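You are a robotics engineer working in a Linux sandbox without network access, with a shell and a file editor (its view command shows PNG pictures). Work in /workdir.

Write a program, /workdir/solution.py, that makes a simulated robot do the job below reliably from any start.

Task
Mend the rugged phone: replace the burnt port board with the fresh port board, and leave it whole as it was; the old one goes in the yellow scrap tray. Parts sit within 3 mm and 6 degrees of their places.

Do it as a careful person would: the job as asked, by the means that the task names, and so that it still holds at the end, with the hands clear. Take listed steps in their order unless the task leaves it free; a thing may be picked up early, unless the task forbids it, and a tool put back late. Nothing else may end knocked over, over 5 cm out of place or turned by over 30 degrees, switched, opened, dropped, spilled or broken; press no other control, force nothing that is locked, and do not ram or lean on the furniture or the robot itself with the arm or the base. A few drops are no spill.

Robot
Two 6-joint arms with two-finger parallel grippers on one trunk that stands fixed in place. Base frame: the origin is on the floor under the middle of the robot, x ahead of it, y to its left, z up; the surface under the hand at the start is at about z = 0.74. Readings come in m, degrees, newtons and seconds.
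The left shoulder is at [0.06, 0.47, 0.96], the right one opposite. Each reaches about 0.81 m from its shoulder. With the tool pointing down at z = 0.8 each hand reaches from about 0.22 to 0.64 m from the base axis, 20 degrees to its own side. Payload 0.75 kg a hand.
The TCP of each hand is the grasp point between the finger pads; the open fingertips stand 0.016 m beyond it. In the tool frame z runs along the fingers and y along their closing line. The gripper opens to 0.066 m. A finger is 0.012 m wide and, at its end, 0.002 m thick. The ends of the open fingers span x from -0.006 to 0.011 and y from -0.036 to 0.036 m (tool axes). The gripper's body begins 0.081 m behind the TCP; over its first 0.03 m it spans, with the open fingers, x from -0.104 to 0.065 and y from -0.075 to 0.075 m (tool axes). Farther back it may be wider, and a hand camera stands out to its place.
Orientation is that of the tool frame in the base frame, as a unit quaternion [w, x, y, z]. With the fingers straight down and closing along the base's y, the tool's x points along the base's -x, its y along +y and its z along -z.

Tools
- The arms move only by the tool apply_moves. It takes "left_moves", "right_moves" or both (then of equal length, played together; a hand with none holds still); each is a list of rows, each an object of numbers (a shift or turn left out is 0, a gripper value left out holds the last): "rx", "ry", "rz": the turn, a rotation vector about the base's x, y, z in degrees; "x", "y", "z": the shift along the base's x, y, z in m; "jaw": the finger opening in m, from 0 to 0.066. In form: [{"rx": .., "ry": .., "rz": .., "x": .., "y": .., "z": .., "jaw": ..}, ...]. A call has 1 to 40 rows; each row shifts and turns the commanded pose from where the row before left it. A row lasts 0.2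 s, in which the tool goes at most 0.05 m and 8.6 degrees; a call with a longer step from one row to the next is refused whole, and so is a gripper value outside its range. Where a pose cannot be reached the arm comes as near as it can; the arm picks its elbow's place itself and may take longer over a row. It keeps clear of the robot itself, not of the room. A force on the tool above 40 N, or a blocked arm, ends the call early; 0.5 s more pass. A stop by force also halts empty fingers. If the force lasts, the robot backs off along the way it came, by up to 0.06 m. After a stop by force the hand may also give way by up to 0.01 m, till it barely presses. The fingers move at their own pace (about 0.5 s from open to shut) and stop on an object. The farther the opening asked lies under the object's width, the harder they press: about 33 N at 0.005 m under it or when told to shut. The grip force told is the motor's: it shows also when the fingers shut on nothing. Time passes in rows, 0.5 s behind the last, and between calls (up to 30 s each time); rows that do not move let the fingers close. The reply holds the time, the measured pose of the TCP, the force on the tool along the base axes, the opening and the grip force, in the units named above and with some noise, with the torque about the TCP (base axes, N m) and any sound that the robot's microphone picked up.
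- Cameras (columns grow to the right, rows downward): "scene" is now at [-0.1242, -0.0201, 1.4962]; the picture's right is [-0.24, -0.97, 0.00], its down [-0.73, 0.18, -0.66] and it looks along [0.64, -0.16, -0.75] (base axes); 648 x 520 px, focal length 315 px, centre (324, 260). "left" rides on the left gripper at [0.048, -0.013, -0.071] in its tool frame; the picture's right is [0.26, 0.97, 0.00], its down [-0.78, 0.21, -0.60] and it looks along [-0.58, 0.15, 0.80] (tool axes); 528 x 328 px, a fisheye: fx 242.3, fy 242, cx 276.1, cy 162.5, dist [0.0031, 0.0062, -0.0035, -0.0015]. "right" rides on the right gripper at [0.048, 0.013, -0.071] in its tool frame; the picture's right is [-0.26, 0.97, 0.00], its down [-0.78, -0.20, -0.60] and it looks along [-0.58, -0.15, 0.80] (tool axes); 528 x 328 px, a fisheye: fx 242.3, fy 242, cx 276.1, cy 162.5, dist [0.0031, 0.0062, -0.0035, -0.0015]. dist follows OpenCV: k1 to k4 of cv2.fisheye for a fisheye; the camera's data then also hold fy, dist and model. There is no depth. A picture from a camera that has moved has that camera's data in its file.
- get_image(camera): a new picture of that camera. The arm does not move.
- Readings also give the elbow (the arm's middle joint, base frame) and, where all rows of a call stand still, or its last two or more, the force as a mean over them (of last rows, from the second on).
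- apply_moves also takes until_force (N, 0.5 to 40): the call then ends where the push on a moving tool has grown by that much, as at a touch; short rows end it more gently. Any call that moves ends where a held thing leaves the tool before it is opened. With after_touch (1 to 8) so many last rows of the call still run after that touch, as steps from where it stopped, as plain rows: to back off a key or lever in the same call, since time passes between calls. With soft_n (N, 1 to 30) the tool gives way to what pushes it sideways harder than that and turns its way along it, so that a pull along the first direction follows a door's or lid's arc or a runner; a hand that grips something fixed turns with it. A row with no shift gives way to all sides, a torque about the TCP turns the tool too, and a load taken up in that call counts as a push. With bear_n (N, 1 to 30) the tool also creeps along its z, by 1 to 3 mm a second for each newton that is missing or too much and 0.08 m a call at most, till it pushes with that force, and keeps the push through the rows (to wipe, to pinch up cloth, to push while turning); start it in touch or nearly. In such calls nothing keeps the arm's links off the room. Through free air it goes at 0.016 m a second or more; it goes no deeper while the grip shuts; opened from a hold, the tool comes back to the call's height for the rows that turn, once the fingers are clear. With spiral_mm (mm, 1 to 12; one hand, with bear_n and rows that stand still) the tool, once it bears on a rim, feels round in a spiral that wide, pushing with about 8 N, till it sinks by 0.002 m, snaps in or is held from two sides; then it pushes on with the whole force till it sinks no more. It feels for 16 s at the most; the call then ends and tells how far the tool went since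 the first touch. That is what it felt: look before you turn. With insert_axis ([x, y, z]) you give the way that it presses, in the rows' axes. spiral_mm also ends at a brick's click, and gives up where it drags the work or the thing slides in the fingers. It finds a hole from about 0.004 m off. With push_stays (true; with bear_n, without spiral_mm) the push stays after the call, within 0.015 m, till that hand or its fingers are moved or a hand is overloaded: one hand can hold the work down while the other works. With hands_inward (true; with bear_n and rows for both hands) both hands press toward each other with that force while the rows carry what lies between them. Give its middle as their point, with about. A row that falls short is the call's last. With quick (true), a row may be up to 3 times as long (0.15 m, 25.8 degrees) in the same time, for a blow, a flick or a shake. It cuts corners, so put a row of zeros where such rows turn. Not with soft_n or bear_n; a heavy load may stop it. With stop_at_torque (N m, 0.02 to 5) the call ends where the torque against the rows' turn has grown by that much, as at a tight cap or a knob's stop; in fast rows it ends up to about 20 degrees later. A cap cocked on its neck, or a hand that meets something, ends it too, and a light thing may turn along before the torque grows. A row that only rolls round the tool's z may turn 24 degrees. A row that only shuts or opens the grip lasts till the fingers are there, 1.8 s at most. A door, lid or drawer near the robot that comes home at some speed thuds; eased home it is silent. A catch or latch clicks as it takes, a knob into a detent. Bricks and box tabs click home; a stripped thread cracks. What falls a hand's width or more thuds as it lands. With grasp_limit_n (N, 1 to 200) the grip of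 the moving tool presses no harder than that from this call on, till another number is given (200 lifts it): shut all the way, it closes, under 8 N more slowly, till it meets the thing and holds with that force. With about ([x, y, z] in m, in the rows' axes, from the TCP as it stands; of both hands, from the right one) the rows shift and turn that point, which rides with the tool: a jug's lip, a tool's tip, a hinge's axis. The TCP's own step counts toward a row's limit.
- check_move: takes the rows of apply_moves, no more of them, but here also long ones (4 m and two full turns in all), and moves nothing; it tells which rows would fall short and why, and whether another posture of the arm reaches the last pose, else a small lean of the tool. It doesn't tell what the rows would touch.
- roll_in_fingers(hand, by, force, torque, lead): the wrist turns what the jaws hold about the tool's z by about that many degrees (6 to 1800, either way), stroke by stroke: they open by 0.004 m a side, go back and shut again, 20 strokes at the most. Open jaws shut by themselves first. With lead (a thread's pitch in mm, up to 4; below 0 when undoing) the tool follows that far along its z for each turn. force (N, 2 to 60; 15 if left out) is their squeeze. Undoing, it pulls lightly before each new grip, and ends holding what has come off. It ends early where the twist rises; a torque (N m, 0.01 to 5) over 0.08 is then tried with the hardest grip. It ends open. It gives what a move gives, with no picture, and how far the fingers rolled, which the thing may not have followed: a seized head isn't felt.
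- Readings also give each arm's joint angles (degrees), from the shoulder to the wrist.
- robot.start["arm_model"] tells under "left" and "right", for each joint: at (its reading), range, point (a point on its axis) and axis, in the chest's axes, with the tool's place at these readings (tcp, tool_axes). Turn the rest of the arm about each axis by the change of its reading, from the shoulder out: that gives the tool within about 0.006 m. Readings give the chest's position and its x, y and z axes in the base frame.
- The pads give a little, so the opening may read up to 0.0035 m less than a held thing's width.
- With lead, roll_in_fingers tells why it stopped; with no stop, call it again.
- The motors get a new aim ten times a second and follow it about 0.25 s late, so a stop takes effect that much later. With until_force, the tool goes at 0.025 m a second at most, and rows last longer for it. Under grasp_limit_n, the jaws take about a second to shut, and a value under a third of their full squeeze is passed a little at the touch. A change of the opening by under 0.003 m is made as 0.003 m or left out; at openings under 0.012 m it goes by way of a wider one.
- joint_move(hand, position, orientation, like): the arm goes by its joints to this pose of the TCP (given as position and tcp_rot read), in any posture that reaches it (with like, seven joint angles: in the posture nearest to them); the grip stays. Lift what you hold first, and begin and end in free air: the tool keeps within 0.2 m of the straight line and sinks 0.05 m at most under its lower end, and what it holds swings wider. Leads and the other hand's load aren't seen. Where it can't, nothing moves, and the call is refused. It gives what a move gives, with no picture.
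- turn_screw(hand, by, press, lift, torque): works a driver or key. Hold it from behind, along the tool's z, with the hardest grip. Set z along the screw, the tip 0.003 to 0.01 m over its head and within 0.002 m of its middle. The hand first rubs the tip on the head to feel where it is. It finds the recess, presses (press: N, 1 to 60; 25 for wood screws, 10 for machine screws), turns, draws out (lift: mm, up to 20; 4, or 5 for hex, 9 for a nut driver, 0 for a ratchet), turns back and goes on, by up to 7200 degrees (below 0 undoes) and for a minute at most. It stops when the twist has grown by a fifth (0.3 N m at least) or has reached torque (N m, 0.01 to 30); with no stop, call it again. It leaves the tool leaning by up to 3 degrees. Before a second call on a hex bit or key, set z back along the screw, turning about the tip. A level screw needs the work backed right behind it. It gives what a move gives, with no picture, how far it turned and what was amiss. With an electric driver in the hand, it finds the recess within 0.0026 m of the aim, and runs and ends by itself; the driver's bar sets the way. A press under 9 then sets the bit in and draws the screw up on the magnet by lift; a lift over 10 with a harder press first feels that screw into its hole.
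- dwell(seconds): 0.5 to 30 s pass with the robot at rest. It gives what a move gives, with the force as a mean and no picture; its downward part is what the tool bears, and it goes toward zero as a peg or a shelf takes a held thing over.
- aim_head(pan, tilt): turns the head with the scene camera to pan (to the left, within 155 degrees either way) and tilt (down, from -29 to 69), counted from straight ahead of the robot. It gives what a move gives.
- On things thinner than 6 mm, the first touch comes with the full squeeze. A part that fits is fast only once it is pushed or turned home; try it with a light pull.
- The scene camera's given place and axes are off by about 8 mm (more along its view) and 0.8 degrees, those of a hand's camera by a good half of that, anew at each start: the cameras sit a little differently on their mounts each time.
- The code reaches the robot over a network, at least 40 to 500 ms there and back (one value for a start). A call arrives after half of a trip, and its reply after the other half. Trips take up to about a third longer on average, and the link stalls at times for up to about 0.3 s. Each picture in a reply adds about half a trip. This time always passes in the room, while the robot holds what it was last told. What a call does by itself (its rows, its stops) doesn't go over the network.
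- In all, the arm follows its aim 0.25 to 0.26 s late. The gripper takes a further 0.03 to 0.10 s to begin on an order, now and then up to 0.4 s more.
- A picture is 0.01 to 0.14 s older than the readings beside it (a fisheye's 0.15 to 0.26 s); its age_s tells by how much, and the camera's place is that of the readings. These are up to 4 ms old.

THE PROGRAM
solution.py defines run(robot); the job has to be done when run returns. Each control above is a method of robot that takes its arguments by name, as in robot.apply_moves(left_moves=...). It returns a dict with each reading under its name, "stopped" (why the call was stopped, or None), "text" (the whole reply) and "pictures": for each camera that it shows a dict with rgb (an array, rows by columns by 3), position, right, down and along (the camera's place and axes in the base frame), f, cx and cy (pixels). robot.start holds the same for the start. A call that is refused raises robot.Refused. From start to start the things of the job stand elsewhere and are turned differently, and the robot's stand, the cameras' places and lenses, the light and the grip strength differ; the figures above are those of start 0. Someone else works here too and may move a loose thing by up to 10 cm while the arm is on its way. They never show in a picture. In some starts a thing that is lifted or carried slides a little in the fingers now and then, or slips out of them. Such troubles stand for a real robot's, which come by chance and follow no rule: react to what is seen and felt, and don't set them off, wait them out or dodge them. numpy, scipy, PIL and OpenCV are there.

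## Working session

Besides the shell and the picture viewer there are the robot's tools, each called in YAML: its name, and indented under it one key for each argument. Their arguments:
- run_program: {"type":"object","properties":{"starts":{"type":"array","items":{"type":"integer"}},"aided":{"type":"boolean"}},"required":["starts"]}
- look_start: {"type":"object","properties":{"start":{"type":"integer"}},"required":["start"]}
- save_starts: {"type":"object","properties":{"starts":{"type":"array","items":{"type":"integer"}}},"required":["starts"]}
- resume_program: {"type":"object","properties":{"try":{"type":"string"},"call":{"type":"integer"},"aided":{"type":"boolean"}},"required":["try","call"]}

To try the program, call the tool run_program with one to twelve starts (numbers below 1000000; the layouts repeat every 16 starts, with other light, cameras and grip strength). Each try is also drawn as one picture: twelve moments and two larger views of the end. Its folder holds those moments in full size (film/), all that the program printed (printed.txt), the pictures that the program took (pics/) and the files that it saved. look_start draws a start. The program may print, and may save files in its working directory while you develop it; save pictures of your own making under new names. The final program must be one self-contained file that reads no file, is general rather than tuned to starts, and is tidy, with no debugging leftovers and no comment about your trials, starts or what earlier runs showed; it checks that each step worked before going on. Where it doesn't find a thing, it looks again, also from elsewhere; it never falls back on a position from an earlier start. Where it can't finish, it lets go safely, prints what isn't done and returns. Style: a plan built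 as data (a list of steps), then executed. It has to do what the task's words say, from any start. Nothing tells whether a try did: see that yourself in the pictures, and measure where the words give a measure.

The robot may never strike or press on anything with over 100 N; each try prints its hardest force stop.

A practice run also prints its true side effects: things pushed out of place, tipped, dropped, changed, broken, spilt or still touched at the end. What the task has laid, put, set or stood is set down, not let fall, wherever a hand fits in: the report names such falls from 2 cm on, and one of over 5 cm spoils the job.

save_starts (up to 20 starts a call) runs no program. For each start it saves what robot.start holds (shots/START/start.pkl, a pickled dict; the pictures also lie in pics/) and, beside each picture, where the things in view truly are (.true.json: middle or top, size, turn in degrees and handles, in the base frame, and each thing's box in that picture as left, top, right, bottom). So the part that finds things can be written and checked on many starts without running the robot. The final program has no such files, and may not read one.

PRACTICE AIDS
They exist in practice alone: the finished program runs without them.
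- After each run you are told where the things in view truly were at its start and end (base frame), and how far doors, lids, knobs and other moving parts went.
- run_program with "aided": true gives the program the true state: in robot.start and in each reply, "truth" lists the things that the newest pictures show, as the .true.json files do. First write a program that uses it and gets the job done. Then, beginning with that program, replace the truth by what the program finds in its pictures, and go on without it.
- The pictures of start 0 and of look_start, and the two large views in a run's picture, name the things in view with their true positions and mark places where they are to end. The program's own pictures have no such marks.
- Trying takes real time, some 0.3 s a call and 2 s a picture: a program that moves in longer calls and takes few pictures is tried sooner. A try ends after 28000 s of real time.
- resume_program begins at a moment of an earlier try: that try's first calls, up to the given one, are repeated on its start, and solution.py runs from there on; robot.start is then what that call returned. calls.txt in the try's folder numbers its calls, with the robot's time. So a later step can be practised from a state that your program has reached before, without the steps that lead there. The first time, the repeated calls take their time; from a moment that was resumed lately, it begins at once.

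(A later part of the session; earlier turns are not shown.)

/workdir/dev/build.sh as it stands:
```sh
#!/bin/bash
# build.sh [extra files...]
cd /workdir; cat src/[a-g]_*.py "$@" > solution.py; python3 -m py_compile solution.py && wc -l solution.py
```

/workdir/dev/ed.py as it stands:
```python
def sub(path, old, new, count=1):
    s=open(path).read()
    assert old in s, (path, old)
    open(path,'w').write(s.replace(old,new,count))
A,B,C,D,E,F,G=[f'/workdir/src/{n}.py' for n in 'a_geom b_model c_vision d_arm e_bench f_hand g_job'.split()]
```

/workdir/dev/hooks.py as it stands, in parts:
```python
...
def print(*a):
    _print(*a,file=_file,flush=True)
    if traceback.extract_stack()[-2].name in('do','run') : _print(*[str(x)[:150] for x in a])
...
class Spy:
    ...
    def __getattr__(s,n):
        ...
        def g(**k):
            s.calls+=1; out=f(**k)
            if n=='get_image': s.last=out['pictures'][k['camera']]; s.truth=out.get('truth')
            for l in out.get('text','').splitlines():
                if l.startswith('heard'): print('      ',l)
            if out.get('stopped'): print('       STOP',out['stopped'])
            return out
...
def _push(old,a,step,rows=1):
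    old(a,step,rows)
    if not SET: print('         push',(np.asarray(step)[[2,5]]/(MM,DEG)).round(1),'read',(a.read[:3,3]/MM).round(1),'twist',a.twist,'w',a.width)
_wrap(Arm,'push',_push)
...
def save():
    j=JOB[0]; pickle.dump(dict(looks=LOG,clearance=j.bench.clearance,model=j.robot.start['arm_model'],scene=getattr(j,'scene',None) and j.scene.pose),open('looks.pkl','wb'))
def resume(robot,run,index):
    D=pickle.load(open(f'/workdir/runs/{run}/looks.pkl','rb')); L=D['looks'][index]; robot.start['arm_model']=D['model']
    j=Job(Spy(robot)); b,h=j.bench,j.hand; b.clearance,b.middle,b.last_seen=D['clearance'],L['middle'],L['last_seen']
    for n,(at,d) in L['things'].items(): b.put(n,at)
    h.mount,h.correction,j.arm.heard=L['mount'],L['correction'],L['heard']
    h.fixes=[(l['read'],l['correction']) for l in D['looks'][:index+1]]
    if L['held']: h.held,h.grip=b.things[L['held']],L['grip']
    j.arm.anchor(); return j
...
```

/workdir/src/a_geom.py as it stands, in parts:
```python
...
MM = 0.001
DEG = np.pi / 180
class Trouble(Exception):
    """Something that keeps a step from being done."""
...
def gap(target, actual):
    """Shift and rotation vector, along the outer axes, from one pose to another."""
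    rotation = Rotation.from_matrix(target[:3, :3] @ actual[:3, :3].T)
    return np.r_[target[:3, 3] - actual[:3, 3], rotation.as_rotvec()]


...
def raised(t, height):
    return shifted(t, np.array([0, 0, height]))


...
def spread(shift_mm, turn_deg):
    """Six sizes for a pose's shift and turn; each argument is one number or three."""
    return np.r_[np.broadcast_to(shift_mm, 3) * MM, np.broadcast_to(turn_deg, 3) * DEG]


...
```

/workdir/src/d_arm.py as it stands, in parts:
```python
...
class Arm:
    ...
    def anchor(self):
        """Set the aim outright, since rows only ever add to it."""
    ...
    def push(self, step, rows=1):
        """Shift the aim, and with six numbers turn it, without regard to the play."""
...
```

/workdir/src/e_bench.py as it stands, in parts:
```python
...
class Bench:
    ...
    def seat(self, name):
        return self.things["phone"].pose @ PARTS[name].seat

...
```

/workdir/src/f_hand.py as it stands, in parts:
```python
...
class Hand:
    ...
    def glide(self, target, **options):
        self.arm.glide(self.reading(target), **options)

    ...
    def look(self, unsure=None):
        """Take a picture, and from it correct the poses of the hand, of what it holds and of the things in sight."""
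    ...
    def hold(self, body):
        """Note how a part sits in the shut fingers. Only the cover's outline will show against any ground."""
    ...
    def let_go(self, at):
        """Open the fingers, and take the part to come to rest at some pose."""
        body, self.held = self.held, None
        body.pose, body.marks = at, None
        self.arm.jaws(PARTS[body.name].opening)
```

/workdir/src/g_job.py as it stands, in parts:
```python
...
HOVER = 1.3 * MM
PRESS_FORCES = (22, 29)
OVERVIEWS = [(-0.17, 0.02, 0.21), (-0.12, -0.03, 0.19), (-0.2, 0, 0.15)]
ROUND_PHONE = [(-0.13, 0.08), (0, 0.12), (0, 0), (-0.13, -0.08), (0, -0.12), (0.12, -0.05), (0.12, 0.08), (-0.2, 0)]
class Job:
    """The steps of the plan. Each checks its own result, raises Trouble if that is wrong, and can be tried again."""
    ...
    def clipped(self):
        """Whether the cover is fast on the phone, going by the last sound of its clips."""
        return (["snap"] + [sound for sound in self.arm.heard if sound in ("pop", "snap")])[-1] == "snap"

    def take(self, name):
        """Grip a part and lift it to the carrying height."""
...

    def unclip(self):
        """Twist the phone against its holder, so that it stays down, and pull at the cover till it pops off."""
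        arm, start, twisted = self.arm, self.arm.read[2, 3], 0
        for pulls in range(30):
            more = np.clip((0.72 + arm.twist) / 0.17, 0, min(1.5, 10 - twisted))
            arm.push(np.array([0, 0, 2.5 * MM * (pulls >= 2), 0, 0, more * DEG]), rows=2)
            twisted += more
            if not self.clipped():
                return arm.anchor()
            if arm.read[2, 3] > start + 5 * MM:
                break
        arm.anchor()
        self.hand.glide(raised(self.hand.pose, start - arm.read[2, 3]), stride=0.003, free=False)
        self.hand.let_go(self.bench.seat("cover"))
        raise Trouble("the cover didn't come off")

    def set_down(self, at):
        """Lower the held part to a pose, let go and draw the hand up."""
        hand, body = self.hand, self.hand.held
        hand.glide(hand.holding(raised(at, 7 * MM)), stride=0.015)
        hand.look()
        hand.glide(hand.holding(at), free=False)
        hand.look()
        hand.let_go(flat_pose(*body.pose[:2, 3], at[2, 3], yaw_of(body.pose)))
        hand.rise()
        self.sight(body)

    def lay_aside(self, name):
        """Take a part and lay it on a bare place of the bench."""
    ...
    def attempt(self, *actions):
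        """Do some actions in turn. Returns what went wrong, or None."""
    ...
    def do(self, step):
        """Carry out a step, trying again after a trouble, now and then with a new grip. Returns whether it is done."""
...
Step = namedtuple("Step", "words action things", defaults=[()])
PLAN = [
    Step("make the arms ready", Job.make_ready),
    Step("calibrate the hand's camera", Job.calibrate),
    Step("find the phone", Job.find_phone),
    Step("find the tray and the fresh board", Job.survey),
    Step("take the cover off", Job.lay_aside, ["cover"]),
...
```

```bash
cd /workdir && cat > /tmp/e.py <<'EOF'
exec(open('dev/ed.py').read())
s=open(G).read()
a=s.index('    def unclip(self):'); b=s.index('    def set_down(self, at):')
s=s[:a]+'''    def unclip(self):
        """Twist the phone against its holder, so that it stays down, and pull at the cover till it pops off.

        If the phone begins to rise all the same, it is put back and twisted harder.
        """
        arm, gripped = self.arm, self.arm.read
        for twist in TWISTS:
            twisted = pulled = 0
            while self.clipped() and arm.read[2, 3] < gripped[2, 3] + 1.6 * MM and pulled < 25 * MM:
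                more = np.clip((twist + arm.twist) / 0.17, 0, min(1.5, 12 - twisted))
                pull = 1.5 * MM * (more < 0.6)
                arm.push(np.array([0, 0, pull, 0, 0, more * DEG]), rows=2)
                twisted, pulled = twisted + more, pulled + pull
            arm.anchor()
            if not self.clipped():
                return
            arm.glide(raised(gripped, -2 * MM), stride=0.002, free=False)
        self.hand.let_go(self.bench.seat("cover"))
        raise Trouble("the cover didn't come off")

'''+s[b:]
s=s.replace('PRESS_FORCES = (22, 29)\n','TWISTS = (1.15, 1.35, 1.5)\nPRESS_FORCES = (22, 29)\n')
open(G,'w').write(s)
EOF
python3 /tmp/e.py; cat > /tmp/x.py <<'EOF'

TWISTS=(0.6,1.15)
def run(robot):
    j=resume(robot,'036_start38',6); arm=j.arm; h=j.hand
    h.hold(j.bench.things['cover']); g=h.pose
    j.unclip(); h.glide(raised(g,14*MM),stride=0.005,free=False); h.look()
    j.lay_aside('cover'); save()
EOF
dev/build.sh dev/hooks.py /tmp/x.py
```

```text
1518 solution.py
```

resume_program:
  try: "036_start38"
  call: 27
  aided: true

```text
start 38: the program ran to its end; ended at 79 s after 20 calls; force stops 0; side effects: none; picture: runs/038_start38/film.png
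truly, at the start (base frame, m): fresh port board middle [0.357, -0.029, 0.756], turned -152.0 degrees; orange back cover middle [0.5, -0.116, 0.768], turned 180.0 degrees; yellow scrap tray top [0.35, -0.205, 0.744], turned -180.0 degrees; board rest middle [0.357, -0.029, 0.746], turned -152.0 degrees; leaflet middle [0.492, -0.447, 0.873], turned -180.0 degrees; yellow scrap tray middle [0.35, -0.205, 0.752], turned -180.0 degrees; rugged phone middle [0.5, -0.135, 0.759], turned 180.0 degrees
truly, at the end (base frame, m): fresh port board middle [0.357, -0.029, 0.756], turned -152.0 degrees; large battery middle [0.5, -0.117, 0.762], turned -180.0 degrees; orange back cover middle [0.599, -0.26, 0.751], turned 150.0 degrees; burnt port board middle [0.5, -0.073, 0.761], turned -180.0 degrees; yellow scrap tray top [0.35, -0.205, 0.744], turned -180.0 degrees; rugged phone middle [0.5, -0.135, 0.759], turned -180.0 degrees; leaflet middle [0.492, -0.447, 0.873], turned -180.0 degrees; yellow scrap tray middle [0.35, -0.205, 0.752], turned -180.0 degrees; yellow lead middle [0.85, -0.042, 0.743]; board rest middle [0.357, -0.029, 0.746], turned -152.0 degrees; blue lead middle [0.95, -0.041, 0.742]
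```

```bash
cd /workdir && cut -c1-170 runs/038_start38/log.txt
```

```text
   48 #2 L0 hold tips [ 0.3 11.5 22.8] dc [-0.1 -0.1  0.   0.   0.  -0. ] hold:0.99/189 phon:0.92/230 cove:0.98/282 tray:0.00/16
         push [0.  1.5] read [ 503.6 -120.4  789.1] twist -0.52 w 0.0507
         push [1.5 0.5] read [ 503.5 -120.3  789.1] twist -0.69 w 0.0507
         push [1.5 0. ] read [ 503.5 -120.5  789.2] twist -0.7 w 0.0507
         push [1.5 0. ] read [ 503.5 -120.5  789.2] twist -0.66 w 0.0507
       heard: pop
         push [1.5 0. ] read [ 503.4 -120.9  789.3] twist -0.47 w 0.0507
   60 #10 L1 _run_code tips [-2.2 10.8 34.5] dc [ 0.   0.3 -0.   0.   0.1 -0. ] cove:0.95/271 hold:0.98/117 phon:0.93/119 tray:0.00/16
         held [ 0.1 -7.9 15.8] at [-2.4 18.6 18.7 -0.2  0.3  0.3] w 0.0507 [([0.498, -0.117, 0.78], -180.0, 0)]
   68 #13 L2 lay_aside tips [  95.7 -133.1   49.1] dc [-1.3  1.5 -0.3  0.3  0.1 -0. ] cove:0.99/282 hold:0.86/14
         held [ 0.1 -7.9 15.8] at [  99.4 -126.2   33.3    0.     0.6  -29.8] w 0.0507 [([0.6, -0.262, 0.795], 150.0, 1)]
   72 #15 L3 set_down tips [  96.4 -131.4   12.8] dc [0. 0. 0. 0. 0. 0.] cove:0.99/283
         SLID [ 0.1 -7.9 18.8] at [ 100.5 -124.7   -6.    -0.3   -0.8  -29.8] w 0.0507 [([0.601, -0.261, 0.755], 150.0, 1)]
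   74 #17 L4 set_down tips [  95.1 -131.    10.3] dc [-0.1 -0.4  0.  -0.1  0.   0. ] cove:0.99/284 hold:1.00/12
         SLID [ 0.2 -7.9 20.6] at [  99.  -124.1  -10.3   -0.1   -0.3  -29.7] w 0.0507 [([0.599, -0.26, 0.752], 150.0, 0)]
         RELEASE cover [ 0.    0.   -0.32 -0.22 -0.29 -0.  ]
   79 #20 L5 set_down tips [  94.  -130.9   43.8] dc [-0.   0.4  1.  -0.  -0.1 -0. ] hold:0.87/15 cove:1.00/315
```

```bash
cd /workdir && sed -i 's/TWISTS=(0.6,1.15)/TWISTS=(0.25,0.4,1.15)/' /tmp/x.py && sed -i "s/'twist',a.twist,'w',a.width)/'twist',a.twist,'w',a.width,a.robot.force)/; s/            if n=='get_image': s.last/            s.force=out.get('right_force',getattr(s,'__dict__').get('force'))\n            if n=='get_image': s.last/" dev/hooks.py && dev/build.sh dev/hooks.py /tmp/x.py
```

```text
1519 solution.py
```

resume_program:
  try: "036_start38"
  call: 27
  aided: true

```text
start 38: the program ran to its end; ended at 79 s after 20 calls; force stops 0; side effects: none; picture: runs/039_start38/film.png
truly, at the start (base frame, m): fresh port board middle [0.357, -0.029, 0.756], turned -152.0 degrees; orange back cover middle [0.5, -0.116, 0.768], turned 180.0 degrees; yellow scrap tray top [0.35, -0.205, 0.744], turned -180.0 degrees; board rest middle [0.357, -0.029, 0.746], turned -152.0 degrees; leaflet middle [0.492, -0.447, 0.873], turned -180.0 degrees; yellow scrap tray middle [0.35, -0.205, 0.752], turned -180.0 degrees; rugged phone middle [0.5, -0.135, 0.759], turned 180.0 degrees
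truly, at the end (base frame, m): fresh port board middle [0.357, -0.029, 0.756], turned -152.0 degrees; large battery middle [0.5, -0.117, 0.762], turned -180.0 degrees; orange back cover middle [0.601, -0.26, 0.751], turned 150.0 degrees; burnt port board middle [0.5, -0.073, 0.761], turned -180.0 degrees; yellow scrap tray top [0.35, -0.205, 0.744], turned -180.0 degrees; rugged phone middle [0.5, -0.135, 0.759], turned -180.0 degrees; leaflet middle [0.492, -0.447, 0.873], turned -180.0 degrees; yellow scrap tray middle [0.35, -0.205, 0.752], turned -180.0 degrees; yellow lead middle [0.85, -0.042, 0.743]; board rest middle [0.357, -0.029, 0.746], turned -152.0 degrees; blue lead middle [0.95, -0.041, 0.742]
```

```bash
cd /workdir && cut -c1-170 runs/039_start38/log.txt
```

```text
   48 #2 L0 hold tips [ 0.3 11.5 22.8] dc [-0.1 -0.1  0.  -0.   0.  -0. ] hold:0.99/189 phon:0.92/232 cove:0.97/282 tray:0.00/16
         push [0.  1.4] read [ 503.6 -120.4  789.1] twist -0.48 w 0.0507 [2.3, 1.9, 0.3]
         push [1.5 0. ] read [ 503.6 -120.4  789.1] twist -0.5 w 0.0507 [0.9, 3.0, -0.6]
         push [1.5 0. ] read [ 503.5 -120.4  789.1] twist -0.55 w 0.0507 [9.6, 7.3, -0.3]
         push [1.5 0. ] read [ 503.4 -120.6  789.2] twist -0.49 w 0.0507 [8.8, 8.4, -1.4]
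       heard: pop
         push [1.5 0. ] read [ 503.5 -120.9  789.4] twist -0.33 w 0.0507 [2.0, 2.6, -2.8]
   60 #10 L1 _run_code tips [-2.9 10.9 32.1] dc [ 0.3  0.2 -0.   0.  -0.  -0. ] cove:0.99/282 hold:0.99/149 phon:0.91/120 tray:0.00/17
         held [ 0.2 -7.9 15.8] at [-3.2 18.7 16.3 -0.3  0.4  0.2] w 0.0507 [([0.497, -0.116, 0.778], -180.0, 0)]
   68 #13 L2 lay_aside tips [  95.5 -132.7   50.2] dc [-1.7  1.6 -0.5  0.3  0.3  0. ] cove:0.99/282 hold:1.00/16
         held [ 0.2 -7.9 15.8] at [  99.1 -125.8   34.4    0.1    0.9  -29.9] w 0.0507 [([0.6, -0.262, 0.797], 150.0, 1)]
   71 #15 L3 set_down tips [  96.5 -131.4   10.9] dc [0. 0. 0. 0. 0. 0.] cove:0.99/282
         held [ 0.2 -7.9 15.8] at [ 100.2 -124.5   -4.9    0.    -0.1  -29.5] w 0.0507 [([0.6, -0.261, 0.757], 150.0, 0)]
   74 #17 L4 set_down tips [  97.2 -129.2    9.1] dc [-1.1  1.4 -0.3  0.3  0.2 -0. ] cove:0.99/282 hold:0.58/12
         held [ 0.2 -7.9 15.8] at [ 101.1 -122.2   -6.6    0.6   -0.3  -29.9] w 0.0507 [([0.603, -0.26, 0.756], 150.0, 1)]
         RELEASE cover [ 0.    0.    3.43  0.48 -0.41  0.  ]
   78 #20 L5 set_down tips [  97.  -131.2   45. ] dc [ 1.6 -1.2  1.7 -0.4 -0.5  0.1] cove:1.00/318
```

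```bash
cd /workdir && cat > /tmp/x.py <<'EOF'

CFG=[]
def unclip(self):
    arm, gripped = self.arm, self.arm.read
    for twist,side in CFG+[(1.15,(0,0)),(1.4,(0,0))]:
        twisted = pulled = 0; tr=[]; sg=np.sign(twist) or 1
        if any(side): arm.push(np.array([*side,0,0,0,0])*MM,rows=4)
        while self.clipped() and arm.read[2, 3] < gripped[2, 3] + 1.6 * MM and pulled < 25 * MM:
            more = np.clip((abs(twist) + sg*arm.twist) / 0.17, 0, min(1.5, 12 - twisted))*(twist!=0)
            pull = 1.5 * MM * (more < 0.6)
            arm.push(np.array([0, 0, pull, 0, 0, sg*more * DEG]), rows=2)
            twisted, pulled = twisted + more, pulled + pull
            tr.append('%.1f/%.2f/%.0f'%((arm.read[2,3]-gripped[2,3])/MM,-arm.twist,arm.robot.force[2]))
        print('RES',twist,side,'POP' if not self.clipped() else 'SLIP','pulled %.1f'%(pulled/MM),'turn %.1f'%twisted,' '.join(tr))
        arm.anchor()
        if not self.clipped(): return
        arm.glide(raised(gripped, -2 * MM), stride=0.002, free=False)
    raise Trouble('no')
Job.unclip=unclip
def run(robot):
    j=Job(Spy(robot))
    for s in PLAN[:4]: j.do(s)
    for cfg in [[(0,(0,0)),(0.5,(0,0))],[(0.8,(0,0))],[(1.15,(0,0))],[(0,(10,0))],[(0,(0,10))],[(-0.8,(0,0))],[(0.8,(0,0))],[(1.15,(0,0))]]:
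        CFG[:]=cfg
        if j.attempt(lambda:j.take('cover')): break
        if not j.do(PLAN[-2]): break
    j.attempt(j.withdraw); save()
EOF
dev/build.sh dev/hooks.py /tmp/x.py
```

```text
1539 solution.py
```

run_program:
  starts: [38,24,42,35]
  aided: true

```text
start 38: the program ran to its end; ended at 211 s after 130 calls; force stops 0; side effects: none; picture: runs/040_start38/film.png
truly, at the start (base frame, m): fresh port board middle [0.357, -0.029, 0.756], turned -152.0 degrees; orange back cover middle [0.5, -0.116, 0.768], turned 180.0 degrees; yellow scrap tray top [0.35, -0.205, 0.744], turned -180.0 degrees; board rest middle [0.357, -0.029, 0.746], turned -152.0 degrees; leaflet middle [0.492, -0.447, 0.873], turned -180.0 degrees; yellow scrap tray middle [0.35, -0.205, 0.752], turned -180.0 degrees; rugged phone middle [0.5, -0.135, 0.759], turned 180.0 degrees
truly, at the end (base frame, m): fresh port board middle [0.357, -0.029, 0.756], turned -152.0 degrees; orange back cover middle [0.497, -0.118, 0.773], turned 180.0 degrees; yellow scrap tray top [0.35, -0.205, 0.744], turned -180.0 degrees; yellow scrap tray middle [0.35, -0.205, 0.752], turned -180.0 degrees; board rest middle [0.357, -0.029, 0.746], turned -152.0 degrees; rugged phone middle [0.497, -0.138, 0.764], turned 180.0 degrees; leaflet middle [0.492, -0.447, 0.873], turned -180.0 degrees

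start 24: the program ran to its end; ended at 165 s after 121 calls; force stops 0; side effects: none; picture: runs/040_start24/film.png
truly, at the start (base frame, m): fresh port board middle [0.374, -0.074, 0.756], turned -177.0 degrees; orange back cover middle [0.5, -0.116, 0.768], turned 180.0 degrees; yellow scrap tray top [0.35, -0.205, 0.744], turned -180.0 degrees; yellow scrap tray middle [0.35, -0.205, 0.752], turned -180.0 degrees; rugged phone middle [0.5, -0.135, 0.759], turned 180.0 degrees; leaflet middle [0.497, -0.483, 0.873], turned 176.0 degrees; board rest middle [0.374, -0.074, 0.746], turned -177.0 degrees
truly, at the end (base frame, m): fresh port board middle [0.374, -0.074, 0.756], turned -177.0 degrees; orange back cover middle [0.5, -0.115, 0.768], turned 180.0 degrees; yellow scrap tray top [0.35, -0.205, 0.744], turned -180.0 degrees; board rest middle [0.374, -0.074, 0.746], turned -177.0 degrees; yellow scrap tray middle [0.35, -0.205, 0.752], turned -180.0 degrees; rugged phone middle [0.5, -0.135, 0.759], turned 180.0 degrees; leaflet middle [0.497, -0.483, 0.873], turned 176.0 degrees

start 42: the program ran to its end; ended at 211 s after 131 calls; force stops 0; side effects: none; picture: runs/040_start42/film.png
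truly, at the start (base frame, m): fresh port board middle [0.32, -0.049, 0.756], turned 169.0 degrees; orange back cover middle [0.5, -0.116, 0.768], turned 180.0 degrees; yellow scrap tray top [0.374, -0.181, 0.744], turned 112.0 degrees; board rest middle [0.32, -0.049, 0.746], turned 169.0 degrees; leaflet middle [0.511, -0.468, 0.873], turned 178.0 degrees; yellow scrap tray middle [0.374, -0.181, 0.752], turned 112.0 degrees; rugged phone middle [0.5, -0.135, 0.759], turned 180.0 degrees
truly, at the end (base frame, m): fresh port board middle [0.32, -0.049, 0.756], turned 169.0 degrees; orange back cover middle [0.498, -0.118, 0.772], turned 180.0 degrees; yellow scrap tray top [0.374, -0.181, 0.744], turned 112.0 degrees; board rest middle [0.32, -0.049, 0.746], turned 169.0 degrees; yellow scrap tray middle [0.374, -0.181, 0.752], turned 112.0 degrees; rugged phone middle [0.497, -0.138, 0.764], turned 180.0 degrees; leaflet middle [0.511, -0.468, 0.873], turned 178.0 degrees

start 35: the program ran to its end; ended at 228 s after 149 calls; force stops 0; side effects: none; picture: runs/040_start35/film.png
truly, at the start (base frame, m): fresh port board middle [0.418, -0.067, 0.756], turned 163.0 degrees; orange back cover middle [0.55, -0.166, 0.768], turned 180.0 degrees; yellow scrap tray top [0.4, -0.255, 0.744], turned -180.0 degrees; board rest middle [0.418, -0.067, 0.746], turned 163.0 degrees; yellow scrap tray middle [0.4, -0.255, 0.752], turned -180.0 degrees; rugged phone middle [0.55, -0.185, 0.759], turned 180.0 degrees; leaflet middle [0.571, -0.526, 0.873], turned -172.0 degrees
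truly, at the end (base frame, m): fresh port board middle [0.418, -0.067, 0.756], turned 163.0 degrees; orange back cover middle [0.547, -0.166, 0.771], turned -180.0 degrees; yellow scrap tray top [0.4, -0.255, 0.744], turned -180.0 degrees; yellow scrap tray middle [0.4, -0.255, 0.752], turned -180.0 degrees; board rest middle [0.418, -0.067, 0.746], turned 163.0 degrees; rugged phone middle [0.546, -0.185, 0.762], turned -180.0 degrees; leaflet middle [0.571, -0.526, 0.873], turned -172.0 degrees
```

```bash
cd /workdir; for d in runs/040_*; do echo $d; grep RES $d/log.txt | cut -c5-260; done
```

```text
runs/040_start24
0 (0, 0) POP pulled 9.0 turn 0.0 0.0/-0.01/-1 0.0/-0.03/-3 0.2/-0.03/-4 0.3/0.08/-4 1.0/0.02/-5 1.6/0.01/-3
0.8 (0, 0) SLIP pulled 12.0 turn 3.7 0.0/0.42/0 0.2/0.98/0 0.2/0.96/1 0.4/0.79/-3 0.4/0.87/-0 0.4/0.86/-2 0.5/0.87/-4 0.7/0.81/-6 0.8/0.80/-6 1.6/0.69/-6 3.7/0.82/-7
1.15 (0, 0) SLIP pulled 1.5 turn 4.5 1.4/0.24/4 1.4/0.78/4 1.5/1.20/1 1.7/1.14/-0
1.4 (0, 0) SLIP pulled 12.0 turn 7.0 0.7/0.10/1 0.7/0.70/1 0.6/1.17/0 0.8/1.35/-2 0.8/1.44/-1 0.8/1.44/-1 0.8/1.45/-3 0.9/1.40/-4 1.0/1.39/-5 1.0/1.34/-6 1.3/1.32/-6 2.7/1.13/-6
runs/040_start35
0 (0, 0) SLIP pulled 12.0 turn 0.0 0.0/0.05/-0 0.0/0.02/-1 0.1/-0.04/-2 0.1/0.01/-4 0.3/-0.02/-5 0.6/-0.05/-5 1.4/-0.01/-6 2.0/-0.00/-7
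0.5 (0, 0) POP pulled 16.5 turn 2.2 0.2/0.54/1 0.3/0.44/-1 0.4/0.49/-3 0.4/0.45/-2 0.1/0.65/1 0.0/0.66/-2 0.1/0.62/-4 0.2/0.61/-6 0.3/0.69/-8 0.4/0.57/-8 0.8/0.61/-7 4.8/0.08/-3
0.8 (0, 0) SLIP pulled 15.0 turn 3.4 0.1/0.56/1 0.1/0.96/1 0.1/0.93/-1 0.2/0.89/-2 0.2/0.90/-5 0.3/0.84/-4 0.4/0.86/-4 0.6/0.78/-6 0.8/0.74/-7 1.3/0.84/-7 1.5/0.81/-8 1.9/0.81/-7
1.15 (0, 0) SLIP pulled 15.0 turn 5.6 0.0/0.19/0 -0.0/0.73/2 0.1/1.16/-3 0.1/1.14/-3 0.1/1.12/-3 0.2/1.14/-4 0.2/1.12/-5 0.3/1.19/-4 0.4/1.14/-5 1.0/1.06/-7 1.2/1.21/-7 1.3/1.16/-7 1.6/1.14/-8
1.4 (0, 0) SLIP pulled 13.5 turn 8.7 0.2/-0.15/2 0.2/0.46/0 0.1/1.11/1 -0.1/1.38/2 -0.1/1.32/1 -0.0/1.35/-5 -0.1/1.52/1 -0.0/1.48/-4 0.1/1.38/-6 0.2/1.30/-7 0.4/1.42/-8 1.3/1.21/-9 1.5/1.40/-8 1.6/1.33/-7
runs/040_start38
0 (0, 0) POP pulled 12.0 turn 0.0 -0.2/-0.03/0 -0.2/0.01/-0 0.0/-0.00/-0 0.1/0.03/-3 0.3/0.04/-5 0.4/0.01/-5 0.7/0.02/-7 2.9/0.01/-5
0.8 (0, 0) SLIP pulled 15.0 turn 3.4 -0.0/0.48/0 0.2/0.86/-1 0.2/0.83/-0 0.1/0.78/-1 0.2/0.75/-2 0.2/1.09/-3 0.3/1.05/-4 0.5/1.02/-8 0.6/0.99/-7 0.9/0.90/-8 1.3/0.83/-9 1.8/0.78/-8
1.15 (0, 0) SLIP pulled 9.0 turn 5.2 1.1/0.10/2 1.0/0.83/5 0.9/1.15/1 0.8/1.17/1 0.9/1.03/-1 0.9/1.25/-2 0.9/1.24/-3 0.8/1.23/-6 0.9/1.16/-6 2.0/1.13/-7
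1.4 (0, 0) SLIP pulled 15.0 turn 7.2 0.1/0.05/-0 0.1/0.55/-1 -0.0/1.13/-1 -0.0/1.38/0 0.0/1.33/1 0.1/1.40/-0 0.2/1.34/-2 0.2/1.47/-3 0.3/1.48/-5 0.5/1.44/-4 0.6/1.39/-8 0.8/1.40/-8 0.9/1.36/-8 2.4/1.34/-9
runs/040_start42
0 (0, 0) POP pulled 12.0 turn 0.0 0.0/-0.02/-1 0.0/0.01/-2 0.1/-0.02/-2 -0.0/-0.04/-4 0.1/-0.08/-6 0.3/-0.06/-7 0.6/-0.05/-8 2.2/-0.02/-6
0.8 (0, 0) SLIP pulled 16.5 turn 3.2 0.1/0.66/2 0.1/0.77/0 0.1/0.88/-1 0.1/0.82/-2 0.2/0.84/-3 0.3/0.81/-6 0.2/0.75/-5 0.4/0.73/-7 0.4/0.97/-7 0.5/0.97/-8 0.8/0.96/-9 1.0/0.97/-11 1.7/0.76/-11
1.15 (0, 0) SLIP pulled 16.5 turn 5.4 1.0/0.07/2 0.6/0.66/2 0.4/1.13/4 0.3/1.07/2 0.4/1.26/-3 0.5/1.24/-4 0.8/1.15/-7 1.0/1.11/-7 1.2/1.14/-8 1.3/1.33/-7 1.4/1.25/-7 1.4/1.27/-8 1.5/1.22/-9 1.8/1.20/-10
1.4 (0, 0) SLIP pulled 13.5 turn 7.5 0.2/-0.17/-0 0.1/0.44/1 0.2/1.12/1 0.2/1.43/-0 0.2/1.37/-2 0.2/1.37/-2 0.4/1.36/-3 0.8/1.33/-6 0.8/1.32/-7 0.9/1.49/-5 1.1/1.46/-7 1.3/1.44/-10 1.7/1.40/-10
```

```bash
cd /workdir && cat > /tmp/x.py <<'EOF'

CFG=[]
def unclip(self):
    arm, gripped = self.arm, self.arm.read
    while CFG:
        pre,step,n=cfg=CFG.pop(0); tr=[]
        if any(pre): arm.push(np.array(pre)*spread(1,1),rows=6)
        for k in range(n):
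            g=gap(arm.read,gripped)/spread(1,1)
            tr.append('%.1f,%.1f,%.1f/%.0f,%.0f,%.0f'%(g[2],g[3],g[4],*arm.robot.force))
            if not self.clipped() or g[2]>1.8 or abs(g[3])>2.5 or abs(g[4])>3.5: break
            arm.push(np.array(step)*spread(1,1), rows=2)
        print('RES',pre,step,'POP' if not self.clipped() else 'SLIP',k,' '.join(tr[:1]+tr[1:][-5:]))
        arm.anchor()
        if not self.clipped(): return
        arm.glide(raised(gripped, -3 * MM), stride=0.002, free=False)
    self.hand.let_go(self.bench.seat("cover"))
    raise Trouble('no')
Job.unclip=unclip
def run(robot):
    j=Job(Spy(robot))
    for s in PLAN[:4]: j.do(s)
    U=(0,0,1.5,0,0,0)
    CFG[:]=[((0,15,0,0,0,0),U,20),((0,0,0,0,0,0),U,20),((0,20,0,0,0,0),U,20),((20,0,0,0,0,0),U,20),((0,-20,0,0,0,0),U,20),((-20,0,0,0,0,0),U,20),((0,0,-10,0,0,0),(0,0,0,1,0,0),10),((0,0,-10,0,0,0),(0,0,0,-1,0,0),10),((0,0,-10,0,0,0),(0,0,0,0,1,0),10),((12,15,0,0,0,4),U,20)]
    while CFG:
        if j.attempt(lambda:j.take('cover')): break
        if not j.do(PLAN[-2]): break
    j.attempt(j.withdraw); save()
EOF
dev/build.sh dev/hooks.py /tmp/x.py
```

```text
1540 solution.py
```

run_program:
  starts: [38,35]
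  aided: true

```text
start 38: the program ran to its end; ended at 332 s after 202 calls; force stops 1, the hardest at 40 N; side effects: none; picture: runs/041_start38/film.png
truly, at the start (base frame, m): fresh port board middle [0.357, -0.029, 0.756], turned -152.0 degrees; orange back cover middle [0.5, -0.116, 0.768], turned 180.0 degrees; yellow scrap tray top [0.35, -0.205, 0.744], turned -180.0 degrees; board rest middle [0.357, -0.029, 0.746], turned -152.0 degrees; leaflet middle [0.492, -0.447, 0.873], turned -180.0 degrees; yellow scrap tray middle [0.35, -0.205, 0.752], turned -180.0 degrees; rugged phone middle [0.5, -0.135, 0.759], turned 180.0 degrees
truly, at the end (base frame, m): fresh port board middle [0.357, -0.029, 0.756], turned -152.0 degrees; orange back cover middle [0.486, -0.121, 0.773], turned 178.0 degrees; yellow scrap tray top [0.35, -0.205, 0.744], turned -180.0 degrees; yellow scrap tray middle [0.35, -0.205, 0.752], turned -180.0 degrees; board rest middle [0.357, -0.029, 0.746], turned -152.0 degrees; rugged phone middle [0.497, -0.144, 0.762], turned 178.0 degrees; leaflet middle [0.492, -0.447, 0.873], turned -180.0 degrees

start 35: the program ran to its end; ended at 161 s after 102 calls; force stops 1, the hardest at 40 N; side effects: rugged cover is still touched; picture: runs/041_start35/film.png
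truly, at the start (base frame, m): fresh port board middle [0.418, -0.067, 0.756], turned 163.0 degrees; orange back cover middle [0.55, -0.166, 0.768], turned 180.0 degrees; yellow scrap tray top [0.4, -0.255, 0.744], turned -180.0 degrees; board rest middle [0.418, -0.067, 0.746], turned 163.0 degrees; yellow scrap tray middle [0.4, -0.255, 0.752], turned -180.0 degrees; rugged phone middle [0.55, -0.185, 0.759], turned 180.0 degrees; leaflet middle [0.571, -0.526, 0.873], turned -172.0 degrees
truly, at the end (base frame, m): fresh port board middle [0.418, -0.067, 0.756], turned 163.0 degrees; orange back cover middle [0.551, -0.165, 0.77], turned 180.0 degrees; yellow scrap tray top [0.4, -0.255, 0.744], turned -180.0 degrees; rugged phone middle [0.551, -0.185, 0.761], turned 180.0 degrees; board rest middle [0.418, -0.067, 0.746], turned 163.0 degrees; yellow scrap tray middle [0.4, -0.255, 0.752], turned -180.0 degrees; yellow plug middle [0.872, -0.183, 0.745], turned -180.0 degrees; leaflet middle [0.571, -0.526, 0.873], turned -172.0 degrees; yellow lead middle [0.9, -0.092, 0.743]; yellow plug middle [0.928, -0.183, 0.745], turned 180.0 degrees; blue plug middle [0.972, -0.179, 0.744], turned -180.0 degrees
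```

```bash
cd /workdir; for d in runs/041_*; do echo $d; grep -E "RES|STOP" $d/log.txt | cut -c5-260; done
```

```text
runs/041_start35
(0, 15, 0, 0, 0, 0) (0, 0, 1.5, 0, 0, 0) POP 6 0.4,-0.8,1.2/-5,-6,8 0.4,-0.8,1.1/-5,-6,6 0.3,-0.8,1.1/-6,-6,5 0.4,-0.9,1.1/-13,-11,2 0.5,-0.9,1.1/-13,-11,1 1.3,-1.0,1.1/-9,-8,-1
(0, 0, 0, 0, 0, 0) (0, 0, 1.5, 0, 0, 0) SLIP 4 0.0,0.0,0.0/0,1,0 0.9,-0.1,0.2/-6,-4,-2 1.0,-0.1,0.2/-0,-1,-2 1.1,-0.1,0.2/0,0,-2 4.3,-0.3,0.7/-6,-4,-2
(0, 20, 0, 0, 0, 0) (0, 0, 1.5, 0, 0, 0) SLIP 12 0.5,-1.2,1.5/-25,-18,8 1.0,-1.6,1.8/-12,-11,-1 1.1,-1.7,1.8/-4,-7,-1 1.4,-1.7,1.8/-14,-12,-5 1.6,-1.8,1.8/-14,-12,-5 1.8,-1.8,1.7/-14,-12,-5
   STOP stopped in row 7 (right hand): the force on the tool passed its limit at 40 N (the readings are from after the stop); the commanded pose is now the measured one
runs/041_start38
(0, 15, 0, 0, 0, 0) (0, 0, 1.5, 0, 0, 0) POP 0 1.5,-1.1,0.8/-15,-14,3
(0, 0, 0, 0, 0, 0) (0, 0, 1.5, 0, 0, 0) SLIP 10 0.0,0.0,0.0/1,1,1 1.0,-0.0,0.2/1,-1,-4 1.2,-0.0,0.3/5,4,-5 1.5,-0.0,0.3/0,0,-7 1.7,-0.0,0.3/2,1,-7 2.3,-0.0,0.3/1,1,-8
(0, 20, 0, 0, 0, 0) (0, 0, 1.5, 0, 0, 0) POP 6 0.4,-1.7,1.6/-23,-23,10 0.7,-1.9,1.7/-21,-22,6 0.9,-1.9,1.8/-20,-21,5 1.0,-2.0,1.8/-19,-20,4 0.7,-2.0,1.8/-15,-16,4 1.4,-2.0,1.6/-16,-17,1
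(20, 0, 0, 0, 0, 0) (0, 0, 1.5, 0, 0, 0) SLIP 9 1.0,-1.4,2.8/-30,-21,10 1.4,-1.5,3.0/-26,-18,4 1.4,-1.5,3.0/-26,-16,4 1.6,-1.4,3.0/-12,-6,4 1.6,-1.4,3.0/-20,-12,3 1.8,-1.5,3.0/-21,-13,-0
(0, -20, 0, 0, 0, 0) (0, 0, 1.5, 0, 0, 0) SLIP 0 2.5,1.8,-1.5/16,16,-2
(-20, 0, 0, 0, 0, 0) (0, 0, 1.5, 0, 0, 0) SLIP 0 4.7,1.5,-2.8/20,13,-2
(0, 0, -10, 0, 0, 0) (0, 0, 0, 1, 0, 0) SLIP 4 -1.0,0.5,-0.4/4,2,11 -1.1,0.7,-0.6/2,2,11 -1.4,1.7,-0.4/-1,-0,9 -1.4,2.1,-0.7/0,2,11 -1.1,3.1,-0.8/1,1,12
(0, 0, -10, 0, 0, 0) (0, 0, 0, -1, 0, 0) SLIP 4 0.6,0.5,-0.5/-2,-2,7 -0.1,-0.2,-0.4/-12,-9,7 -0.2,-0.9,-0.3/-11,-9,8 0.2,-1.8,-0.2/-11,-9,10 1.3,-2.7,-0.4/-11,-8,10
(0, 0, -10, 0, 0, 0) (0, 0, 0, 0, 1, 0) SLIP 5 -2.1,0.5,-0.6/5,3,10 -2.1,0.3,0.2/-9,-9,7 -1.7,0.4,0.8/-8,-7,5 -1.4,0.4,1.9/-10,-8,7 -1.2,0.4,2.9/-8,-7,6 -1.0,0.5,4.0/-8,-7,6
   STOP stopped in row 7 (right hand): the force on the tool passed its limit at 40 N (the readings are from after the stop); the commanded pose is now the measured one
```

```bash
cd /workdir && python3 - <<'EOF'
s=open('/tmp/x.py').read()
a=s.index('    U=(0,0,1.5'); b=s.index('    while CFG:\n        if j.attempt')
s=s[:a]+'''    U=(0,0,2,0,0,0)
    CFG[:]=[(p,U,14) for p in [(0,0,0,0,0,1.5),(0,0,0,0,0,1.5),(0,0,0,0,0,-1.5),(0,0,0,0,0,-3),(0,8,-3,0,0,0),(0,-8,-3,0,0,0),(-5,6,0,0,0,0),(5,-6,0,0,0,0),(0,13,-3,0,0,0),(0,0,0,0,0,3)]]
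'''+s[b:]
s=s.replace("tr.append('%.1f,%.1f,%.1f/%.0f,%.0f,%.0f'%(g[2],g[3],g[4],*arm.robot.force))","tr.append('%.1f/%.2f/%.0f'%(g[2],arm.twist,arm.robot.force[2]))").replace("g[2]>1.8","g[2]>2.0").replace("tr[:1]+tr[1:][-5:]","tr").replace("'RES',pre,step,","'RES',pre,")
open('/tmp/x.py','w').write(s)
EOF
dev/build.sh dev/hooks.py /tmp/x.py
```

```text
1540 solution.py
```

run_program:
  starts: [38,35,24]
  aided: true

```text
start 38: the program ran to its end; ended at 357 s after 218 calls; force stops 0; side effects: none; picture: runs/042_start38/film.png
truly, at the start (base frame, m): fresh port board middle [0.357, -0.029, 0.756], turned -152.0 degrees; orange back cover middle [0.5, -0.116, 0.768], turned 180.0 degrees; yellow scrap tray top [0.35, -0.205, 0.744], turned -180.0 degrees; board rest middle [0.357, -0.029, 0.746], turned -152.0 degrees; leaflet middle [0.492, -0.447, 0.873], turned -180.0 degrees; yellow scrap tray middle [0.35, -0.205, 0.752], turned -180.0 degrees; rugged phone middle [0.5, -0.135, 0.759], turned 180.0 degrees
truly, at the end (base frame, m): fresh port board middle [0.357, -0.029, 0.756], turned -152.0 degrees; orange back cover middle [0.5, -0.116, 0.768], turned 180.0 degrees; yellow scrap tray top [0.35, -0.205, 0.744], turned -180.0 degrees; yellow scrap tray middle [0.35, -0.205, 0.752], turned -180.0 degrees; board rest middle [0.357, -0.029, 0.746], turned -152.0 degrees; rugged phone middle [0.5, -0.135, 0.759], turned 180.0 degrees; leaflet middle [0.492, -0.447, 0.873], turned -180.0 degrees

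start 35: the program ran to its end; ended at 276 s after 179 calls; force stops 0; side effects: none; picture: runs/042_start35/film.png
truly, at the start (base frame, m): fresh port board middle [0.418, -0.067, 0.756], turned 163.0 degrees; orange back cover middle [0.55, -0.166, 0.768], turned 180.0 degrees; yellow scrap tray top [0.4, -0.255, 0.744], turned -180.0 degrees; board rest middle [0.418, -0.067, 0.746], turned 163.0 degrees; yellow scrap tray middle [0.4, -0.255, 0.752], turned -180.0 degrees; rugged phone middle [0.55, -0.185, 0.759], turned 180.0 degrees; leaflet middle [0.571, -0.526, 0.873], turned -172.0 degrees
truly, at the end (base frame, m): fresh port board middle [0.418, -0.067, 0.756], turned 163.0 degrees; orange back cover middle [0.55, -0.166, 0.768], turned 180.0 degrees; yellow scrap tray top [0.4, -0.255, 0.744], turned -180.0 degrees; yellow scrap tray middle [0.4, -0.255, 0.752], turned -180.0 degrees; board rest middle [0.418, -0.067, 0.746], turned 163.0 degrees; rugged phone middle [0.55, -0.185, 0.759], turned 180.0 degrees; leaflet middle [0.571, -0.526, 0.873], turned -172.0 degrees

start 24: the program ran to its end; ended at 252 s after 187 calls; force stops 0; side effects: none; picture: runs/042_start24/film.png
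truly, at the start (base frame, m): fresh port board middle [0.374, -0.074, 0.756], turned -177.0 degrees; orange back cover middle [0.5, -0.116, 0.768], turned 180.0 degrees; yellow scrap tray top [0.35, -0.205, 0.744], turned -180.0 degrees; yellow scrap tray middle [0.35, -0.205, 0.752], turned -180.0 degrees; rugged phone middle [0.5, -0.135, 0.759], turned 180.0 degrees; leaflet middle [0.497, -0.483, 0.873], turned 176.0 degrees; board rest middle [0.374, -0.074, 0.746], turned -177.0 degrees
truly, at the end (base frame, m): fresh port board middle [0.374, -0.074, 0.756], turned -177.0 degrees; orange back cover middle [0.5, -0.116, 0.768], turned -180.0 degrees; yellow scrap tray top [0.35, -0.205, 0.744], turned -180.0 degrees; board rest middle [0.374, -0.074, 0.746], turned -177.0 degrees; yellow scrap tray middle [0.35, -0.205, 0.752], turned -180.0 degrees; rugged phone middle [0.5, -0.135, 0.759], turned -180.0 degrees; leaflet middle [0.497, -0.483, 0.873], turned 176.0 degrees
```

```bash
cd /workdir; for d in runs/042_*; do echo $d; grep -E "RES|STOP" $d/log.txt | cut -c5-260; done
```

```text
runs/042_start24
(0, 0, 0, 0, 0, 1.5) POP 2 0.1/-0.60/0 0.3/-0.56/-2 1.6/-0.40/1
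(0, 0, 0, 0, 0, 1.5) SLIP 7 0.1/-0.46/0 0.1/-0.48/-2 0.2/-0.48/-4 0.3/-0.45/-6 0.6/-0.48/-6 0.8/-0.44/-7 1.1/-0.43/-8 2.8/-0.33/-8
(0, 0, 0, 0, 0, -1.5) SLIP 8 0.0/0.63/1 0.2/0.62/-1 0.3/0.63/-4 0.4/0.60/-4 0.4/0.57/-5 0.5/0.56/-5 1.3/0.52/-6 1.5/0.47/-8 2.2/0.43/-8
(0, 0, 0, 0, 0, -3) SLIP 9 -0.1/0.83/2 -0.1/0.84/2 -0.0/0.84/-1 0.1/0.84/-3 0.1/0.81/-5 0.2/0.82/-6 0.4/0.76/-7 0.9/0.72/-9 1.2/0.61/-8 2.9/0.57/-8
(0, 8, -3, 0, 0, 0) SLIP 8 -0.1/-0.07/7 -0.0/-0.07/5 0.1/-0.07/3 0.2/-0.10/3 0.2/-0.09/0 0.4/-0.06/-1 1.0/-0.12/-3 1.7/-0.08/-4 2.7/-0.05/-4
(0, -8, -3, 0, 0, 0) SLIP 10 -0.3/-0.27/5 -0.3/-0.25/4 -0.1/-0.23/0 0.0/-0.26/-1 0.1/-0.25/-3 0.3/-0.22/-4 0.5/-0.22/-6 1.1/-0.21/-7 1.4/-0.16/-7 1.8/-0.18/-8 2.5/-0.17/-9
(-5, 6, 0, 0, 0, 0) SLIP 7 -0.1/0.17/2 0.0/0.18/1 0.1/0.14/-0 0.3/0.12/-3 1.0/0.17/-3 1.4/0.18/-4 1.8/0.22/-5 2.6/0.02/-5
(5, -6, 0, 0, 0, 0) SLIP 7 -0.3/-0.22/1 -0.1/-0.07/-1 -0.1/-0.19/-2 -0.1/-0.19/-3 0.0/-0.15/-4 0.2/-0.18/-5 0.4/-0.18/-6 2.0/-0.21/-6
(0, 13, -3, 0, 0, 0) SLIP 10 -0.6/0.19/9 -0.7/0.19/9 -0.7/0.13/7 -0.5/0.13/4 -0.4/0.16/2 -0.2/0.17/1 -0.2/0.14/-1 -0.3/0.10/-2 0.2/0.13/-4 1.2/0.14/-6 2.1/0.14/-4
(0, 0, 0, 0, 0, 3) SLIP 10 -0.6/-0.96/0 -0.6/-0.93/1 -0.5/-0.92/-2 -0.5/-0.90/-4 -0.3/-0.89/-5 -0.2/-0.87/-7 -0.1/-0.87/-7 0.3/-0.77/-8 1.1/-0.71/-9 1.4/-0.69/-9 3.6/-0.50/-8
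runs/042_start35
(0, 0, 0, 0, 0, 1.5) SLIP 6 0.1/-0.40/-0 0.2/-0.48/-3 0.4/-0.46/-4 0.4/-0.42/-5 1.1/-0.45/-6 1.9/-0.44/-6 2.5/-0.46/-3
(0, 0, 0, 0, 0, 1.5) POP 7 -0.3/-0.35/5 -0.3/-0.40/2 -0.3/-0.31/0 -0.3/-0.40/2 -0.3/-0.39/0 -0.1/-0.38/-3 0.1/-0.49/-7 4.9/-0.05/-2
(0, 0, 0, 0, 0, -1.5) SLIP 2 1.9/0.34/-0 1.9/0.35/0 2.1/0.42/-2
(0, 0, 0, 0, 0, -3) SLIP 9 0.3/1.13/1 0.3/1.13/0 0.3/1.06/-0 0.5/1.00/-4 0.6/0.98/-4 0.6/0.86/-5 0.9/0.78/-5 1.3/0.80/-5 1.6/0.76/-7 2.3/0.65/-8
(0, 8, -3, 0, 0, 0) SLIP 7 1.6/-0.06/6 1.6/-0.03/5 1.6/-0.03/4 1.6/-0.07/3 1.6/-0.07/1 1.7/-0.07/-2 1.8/-0.02/-3 4.1/0.08/-3
(0, -8, -3, 0, 0, 0) SLIP 0 2.1/-0.44/5
(-5, 6, 0, 0, 0, 0) SLIP 6 1.7/0.06/5 1.7/0.08/1 1.8/0.01/-1 1.8/0.00/-2 1.9/0.10/-4 2.0/0.11/-5 2.6/0.02/-6
(5, -6, 0, 0, 0, 0) SLIP 8 0.2/-0.28/1 0.1/-0.23/3 0.1/-0.21/-1 0.1/-0.15/-3 1.3/-0.16/-4 1.4/-0.11/-5 1.6/-0.14/-5 2.0/-0.16/-6 2.2/-0.18/-8
(0, 13, -3, 0, 0, 0) SLIP 9 0.6/0.35/7 0.7/0.36/5 0.7/0.30/6 1.0/0.26/2 1.0/0.28/3 1.1/0.28/2 1.3/0.22/0 1.4/0.17/-3 1.5/0.18/-4 4.3/0.13/-4
(0, 0, 0, 0, 0, 3) SLIP 8 0.2/-0.94/2 0.0/-0.90/0 0.0/-0.82/-3 0.2/-0.83/-4 0.2/-0.83/-6 0.4/-0.74/-7 0.5/-0.75/-8 0.8/-0.73/-8 3.4/-0.52/-8
runs/042_start38
(0, 0, 0, 0, 0, 1.5) POP 4 -0.0/-0.45/-0 -0.0/-0.41/-1 0.1/-0.43/-3 0.2/-0.45/-4 0.6/-0.39/-4
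(0, 0, 0, 0, 0, 1.5) SLIP 5 -0.1/-0.33/-0 0.0/-0.35/-2 0.0/-0.35/-3 0.3/-0.38/-5 1.9/-0.39/-5 2.1/-0.37/-6
(0, 0, 0, 0, 0, -1.5) SLIP 9 0.0/0.46/2 0.1/0.39/-1 0.1/0.45/-3 0.2/0.44/-5 0.3/0.39/-5 0.5/0.42/-6 0.6/0.43/-8 0.8/0.43/-9 1.1/0.46/-9 2.5/0.48/-8
(0, 0, 0, 0, 0, -3) SLIP 9 -0.1/1.02/1 -0.2/1.03/0 -0.2/1.03/-1 -0.0/0.93/-4 0.3/0.91/-7 1.1/0.81/-8 1.5/0.78/-7 1.5/0.85/-9 1.8/0.80/-9 4.4/0.30/-6
(0, 8, -3, 0, 0, 0) SLIP 4 1.6/0.18/5 1.8/0.13/4 1.9/0.14/1 1.9/0.11/1 2.6/0.00/-2
(0, -8, -3, 0, 0, 0) POP 7 -0.7/-0.10/3 -0.8/-0.10/1 -0.6/-0.14/-4 -0.6/-0.18/-4 -0.5/-0.20/-7 -0.4/-0.17/-9 -0.2/-0.16/-10 4.0/-0.14/-2
(-5, 6, 0, 0, 0, 0) SLIP 6 -0.2/0.24/0 0.1/0.26/-2 0.4/0.26/-4 0.6/0.27/-4 1.6/0.29/-5 2.0/0.33/-6 3.6/-0.13/-6
(5, -6, 0, 0, 0, 0) SLIP 6 -0.2/-0.14/-1 -0.1/-0.11/-2 -0.1/-0.07/-3 0.1/-0.04/-3 0.3/-0.07/-6 0.4/-0.20/-6 2.8/-0.16/-4
(0, 13, -3, 0, 0, 0) SLIP 9 0.3/0.16/9 0.5/0.20/7 0.4/0.17/6 0.6/0.20/4 0.7/0.20/3 0.6/0.13/3 0.7/0.19/-1 0.8/0.14/-2 1.8/0.13/-5 2.1/0.13/-4
(0, 0, 0, 0, 0, 3) SLIP 7 -0.4/-0.98/-1 -0.3/-0.92/-3 -0.2/-0.95/-5 -0.3/-0.87/-5 -0.2/-0.85/-5 0.5/-0.80/-8 0.9/-0.81/-8 4.3/-0.21/-4
```

```bash
cd /workdir && cat > /tmp/e.py <<'EOF'
exec(open('dev/ed.py').read())
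s=open(G).read()
a=s.index('    def unclip(self):'); b=s.index('    def set_down(self, at):')
s=s[:a]+'''    def unclip(self):
        """Jam the phone in its holder by a lean and a twist, and pull at the cover till it pops off.

        If the phone begins to rise all the same, it is put back and jammed in another way.
        """
        arm, gripped = self.arm, self.arm.read
        for lean, twist in JAMS:
            arm.push(np.array(lean) * MM, rows=3)
            start, rise, twisted, pulled = arm.read[2, 3], 0, 0, 0
            while self.clipped() and rise < 1.2 * MM and pulled < 30 * MM:
                more = np.clip((twist + arm.twist) / 0.17, 0, min(1.5, 8 - twisted))
                pull = 0 if more > 1 else 2.5 * MM if rise < 0.4 * MM else 1.5 * MM
                arm.push(np.array([0, 0, pull, 0, 0, more * DEG]), rows=2)
                rise, twisted, pulled = arm.read[2, 3] - start, twisted + more, pulled + pull
            arm.anchor()
            if not self.clipped():
                return
            arm.glide(raised(gripped, rise), raised(gripped, -5 * MM), stride=0.002, free=False)
            arm.anchor()
        self.hand.let_go(self.bench.seat("cover"))
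        raise Trouble("the cover didn't come off")

'''+s[b:]
s=s.replace('TWISTS = (1.15, 1.35, 1.5)\n','JAMS = [((0, 0, 0), 0.85), ((0, 14, -2), 0.4), ((0, -10, -3), 0.6)]\n')
open(G,'w').write(s)
EOF
python3 /tmp/e.py; cat > /tmp/x.py <<'EOF'

def run(robot):
    j=Job(Spy(robot))
    for s in PLAN[:4]: j.do(s)
    JAMS[:]=[((0,0,0),0.0)]+JAMS[1:]+JAMS[:1]
    j.do(Step('take the cover off',Job.take,['cover'])); j.do(PLAN[4]); save()
EOF
dev/build.sh dev/hooks.py /tmp/x.py
```

```text
1520 solution.py
```

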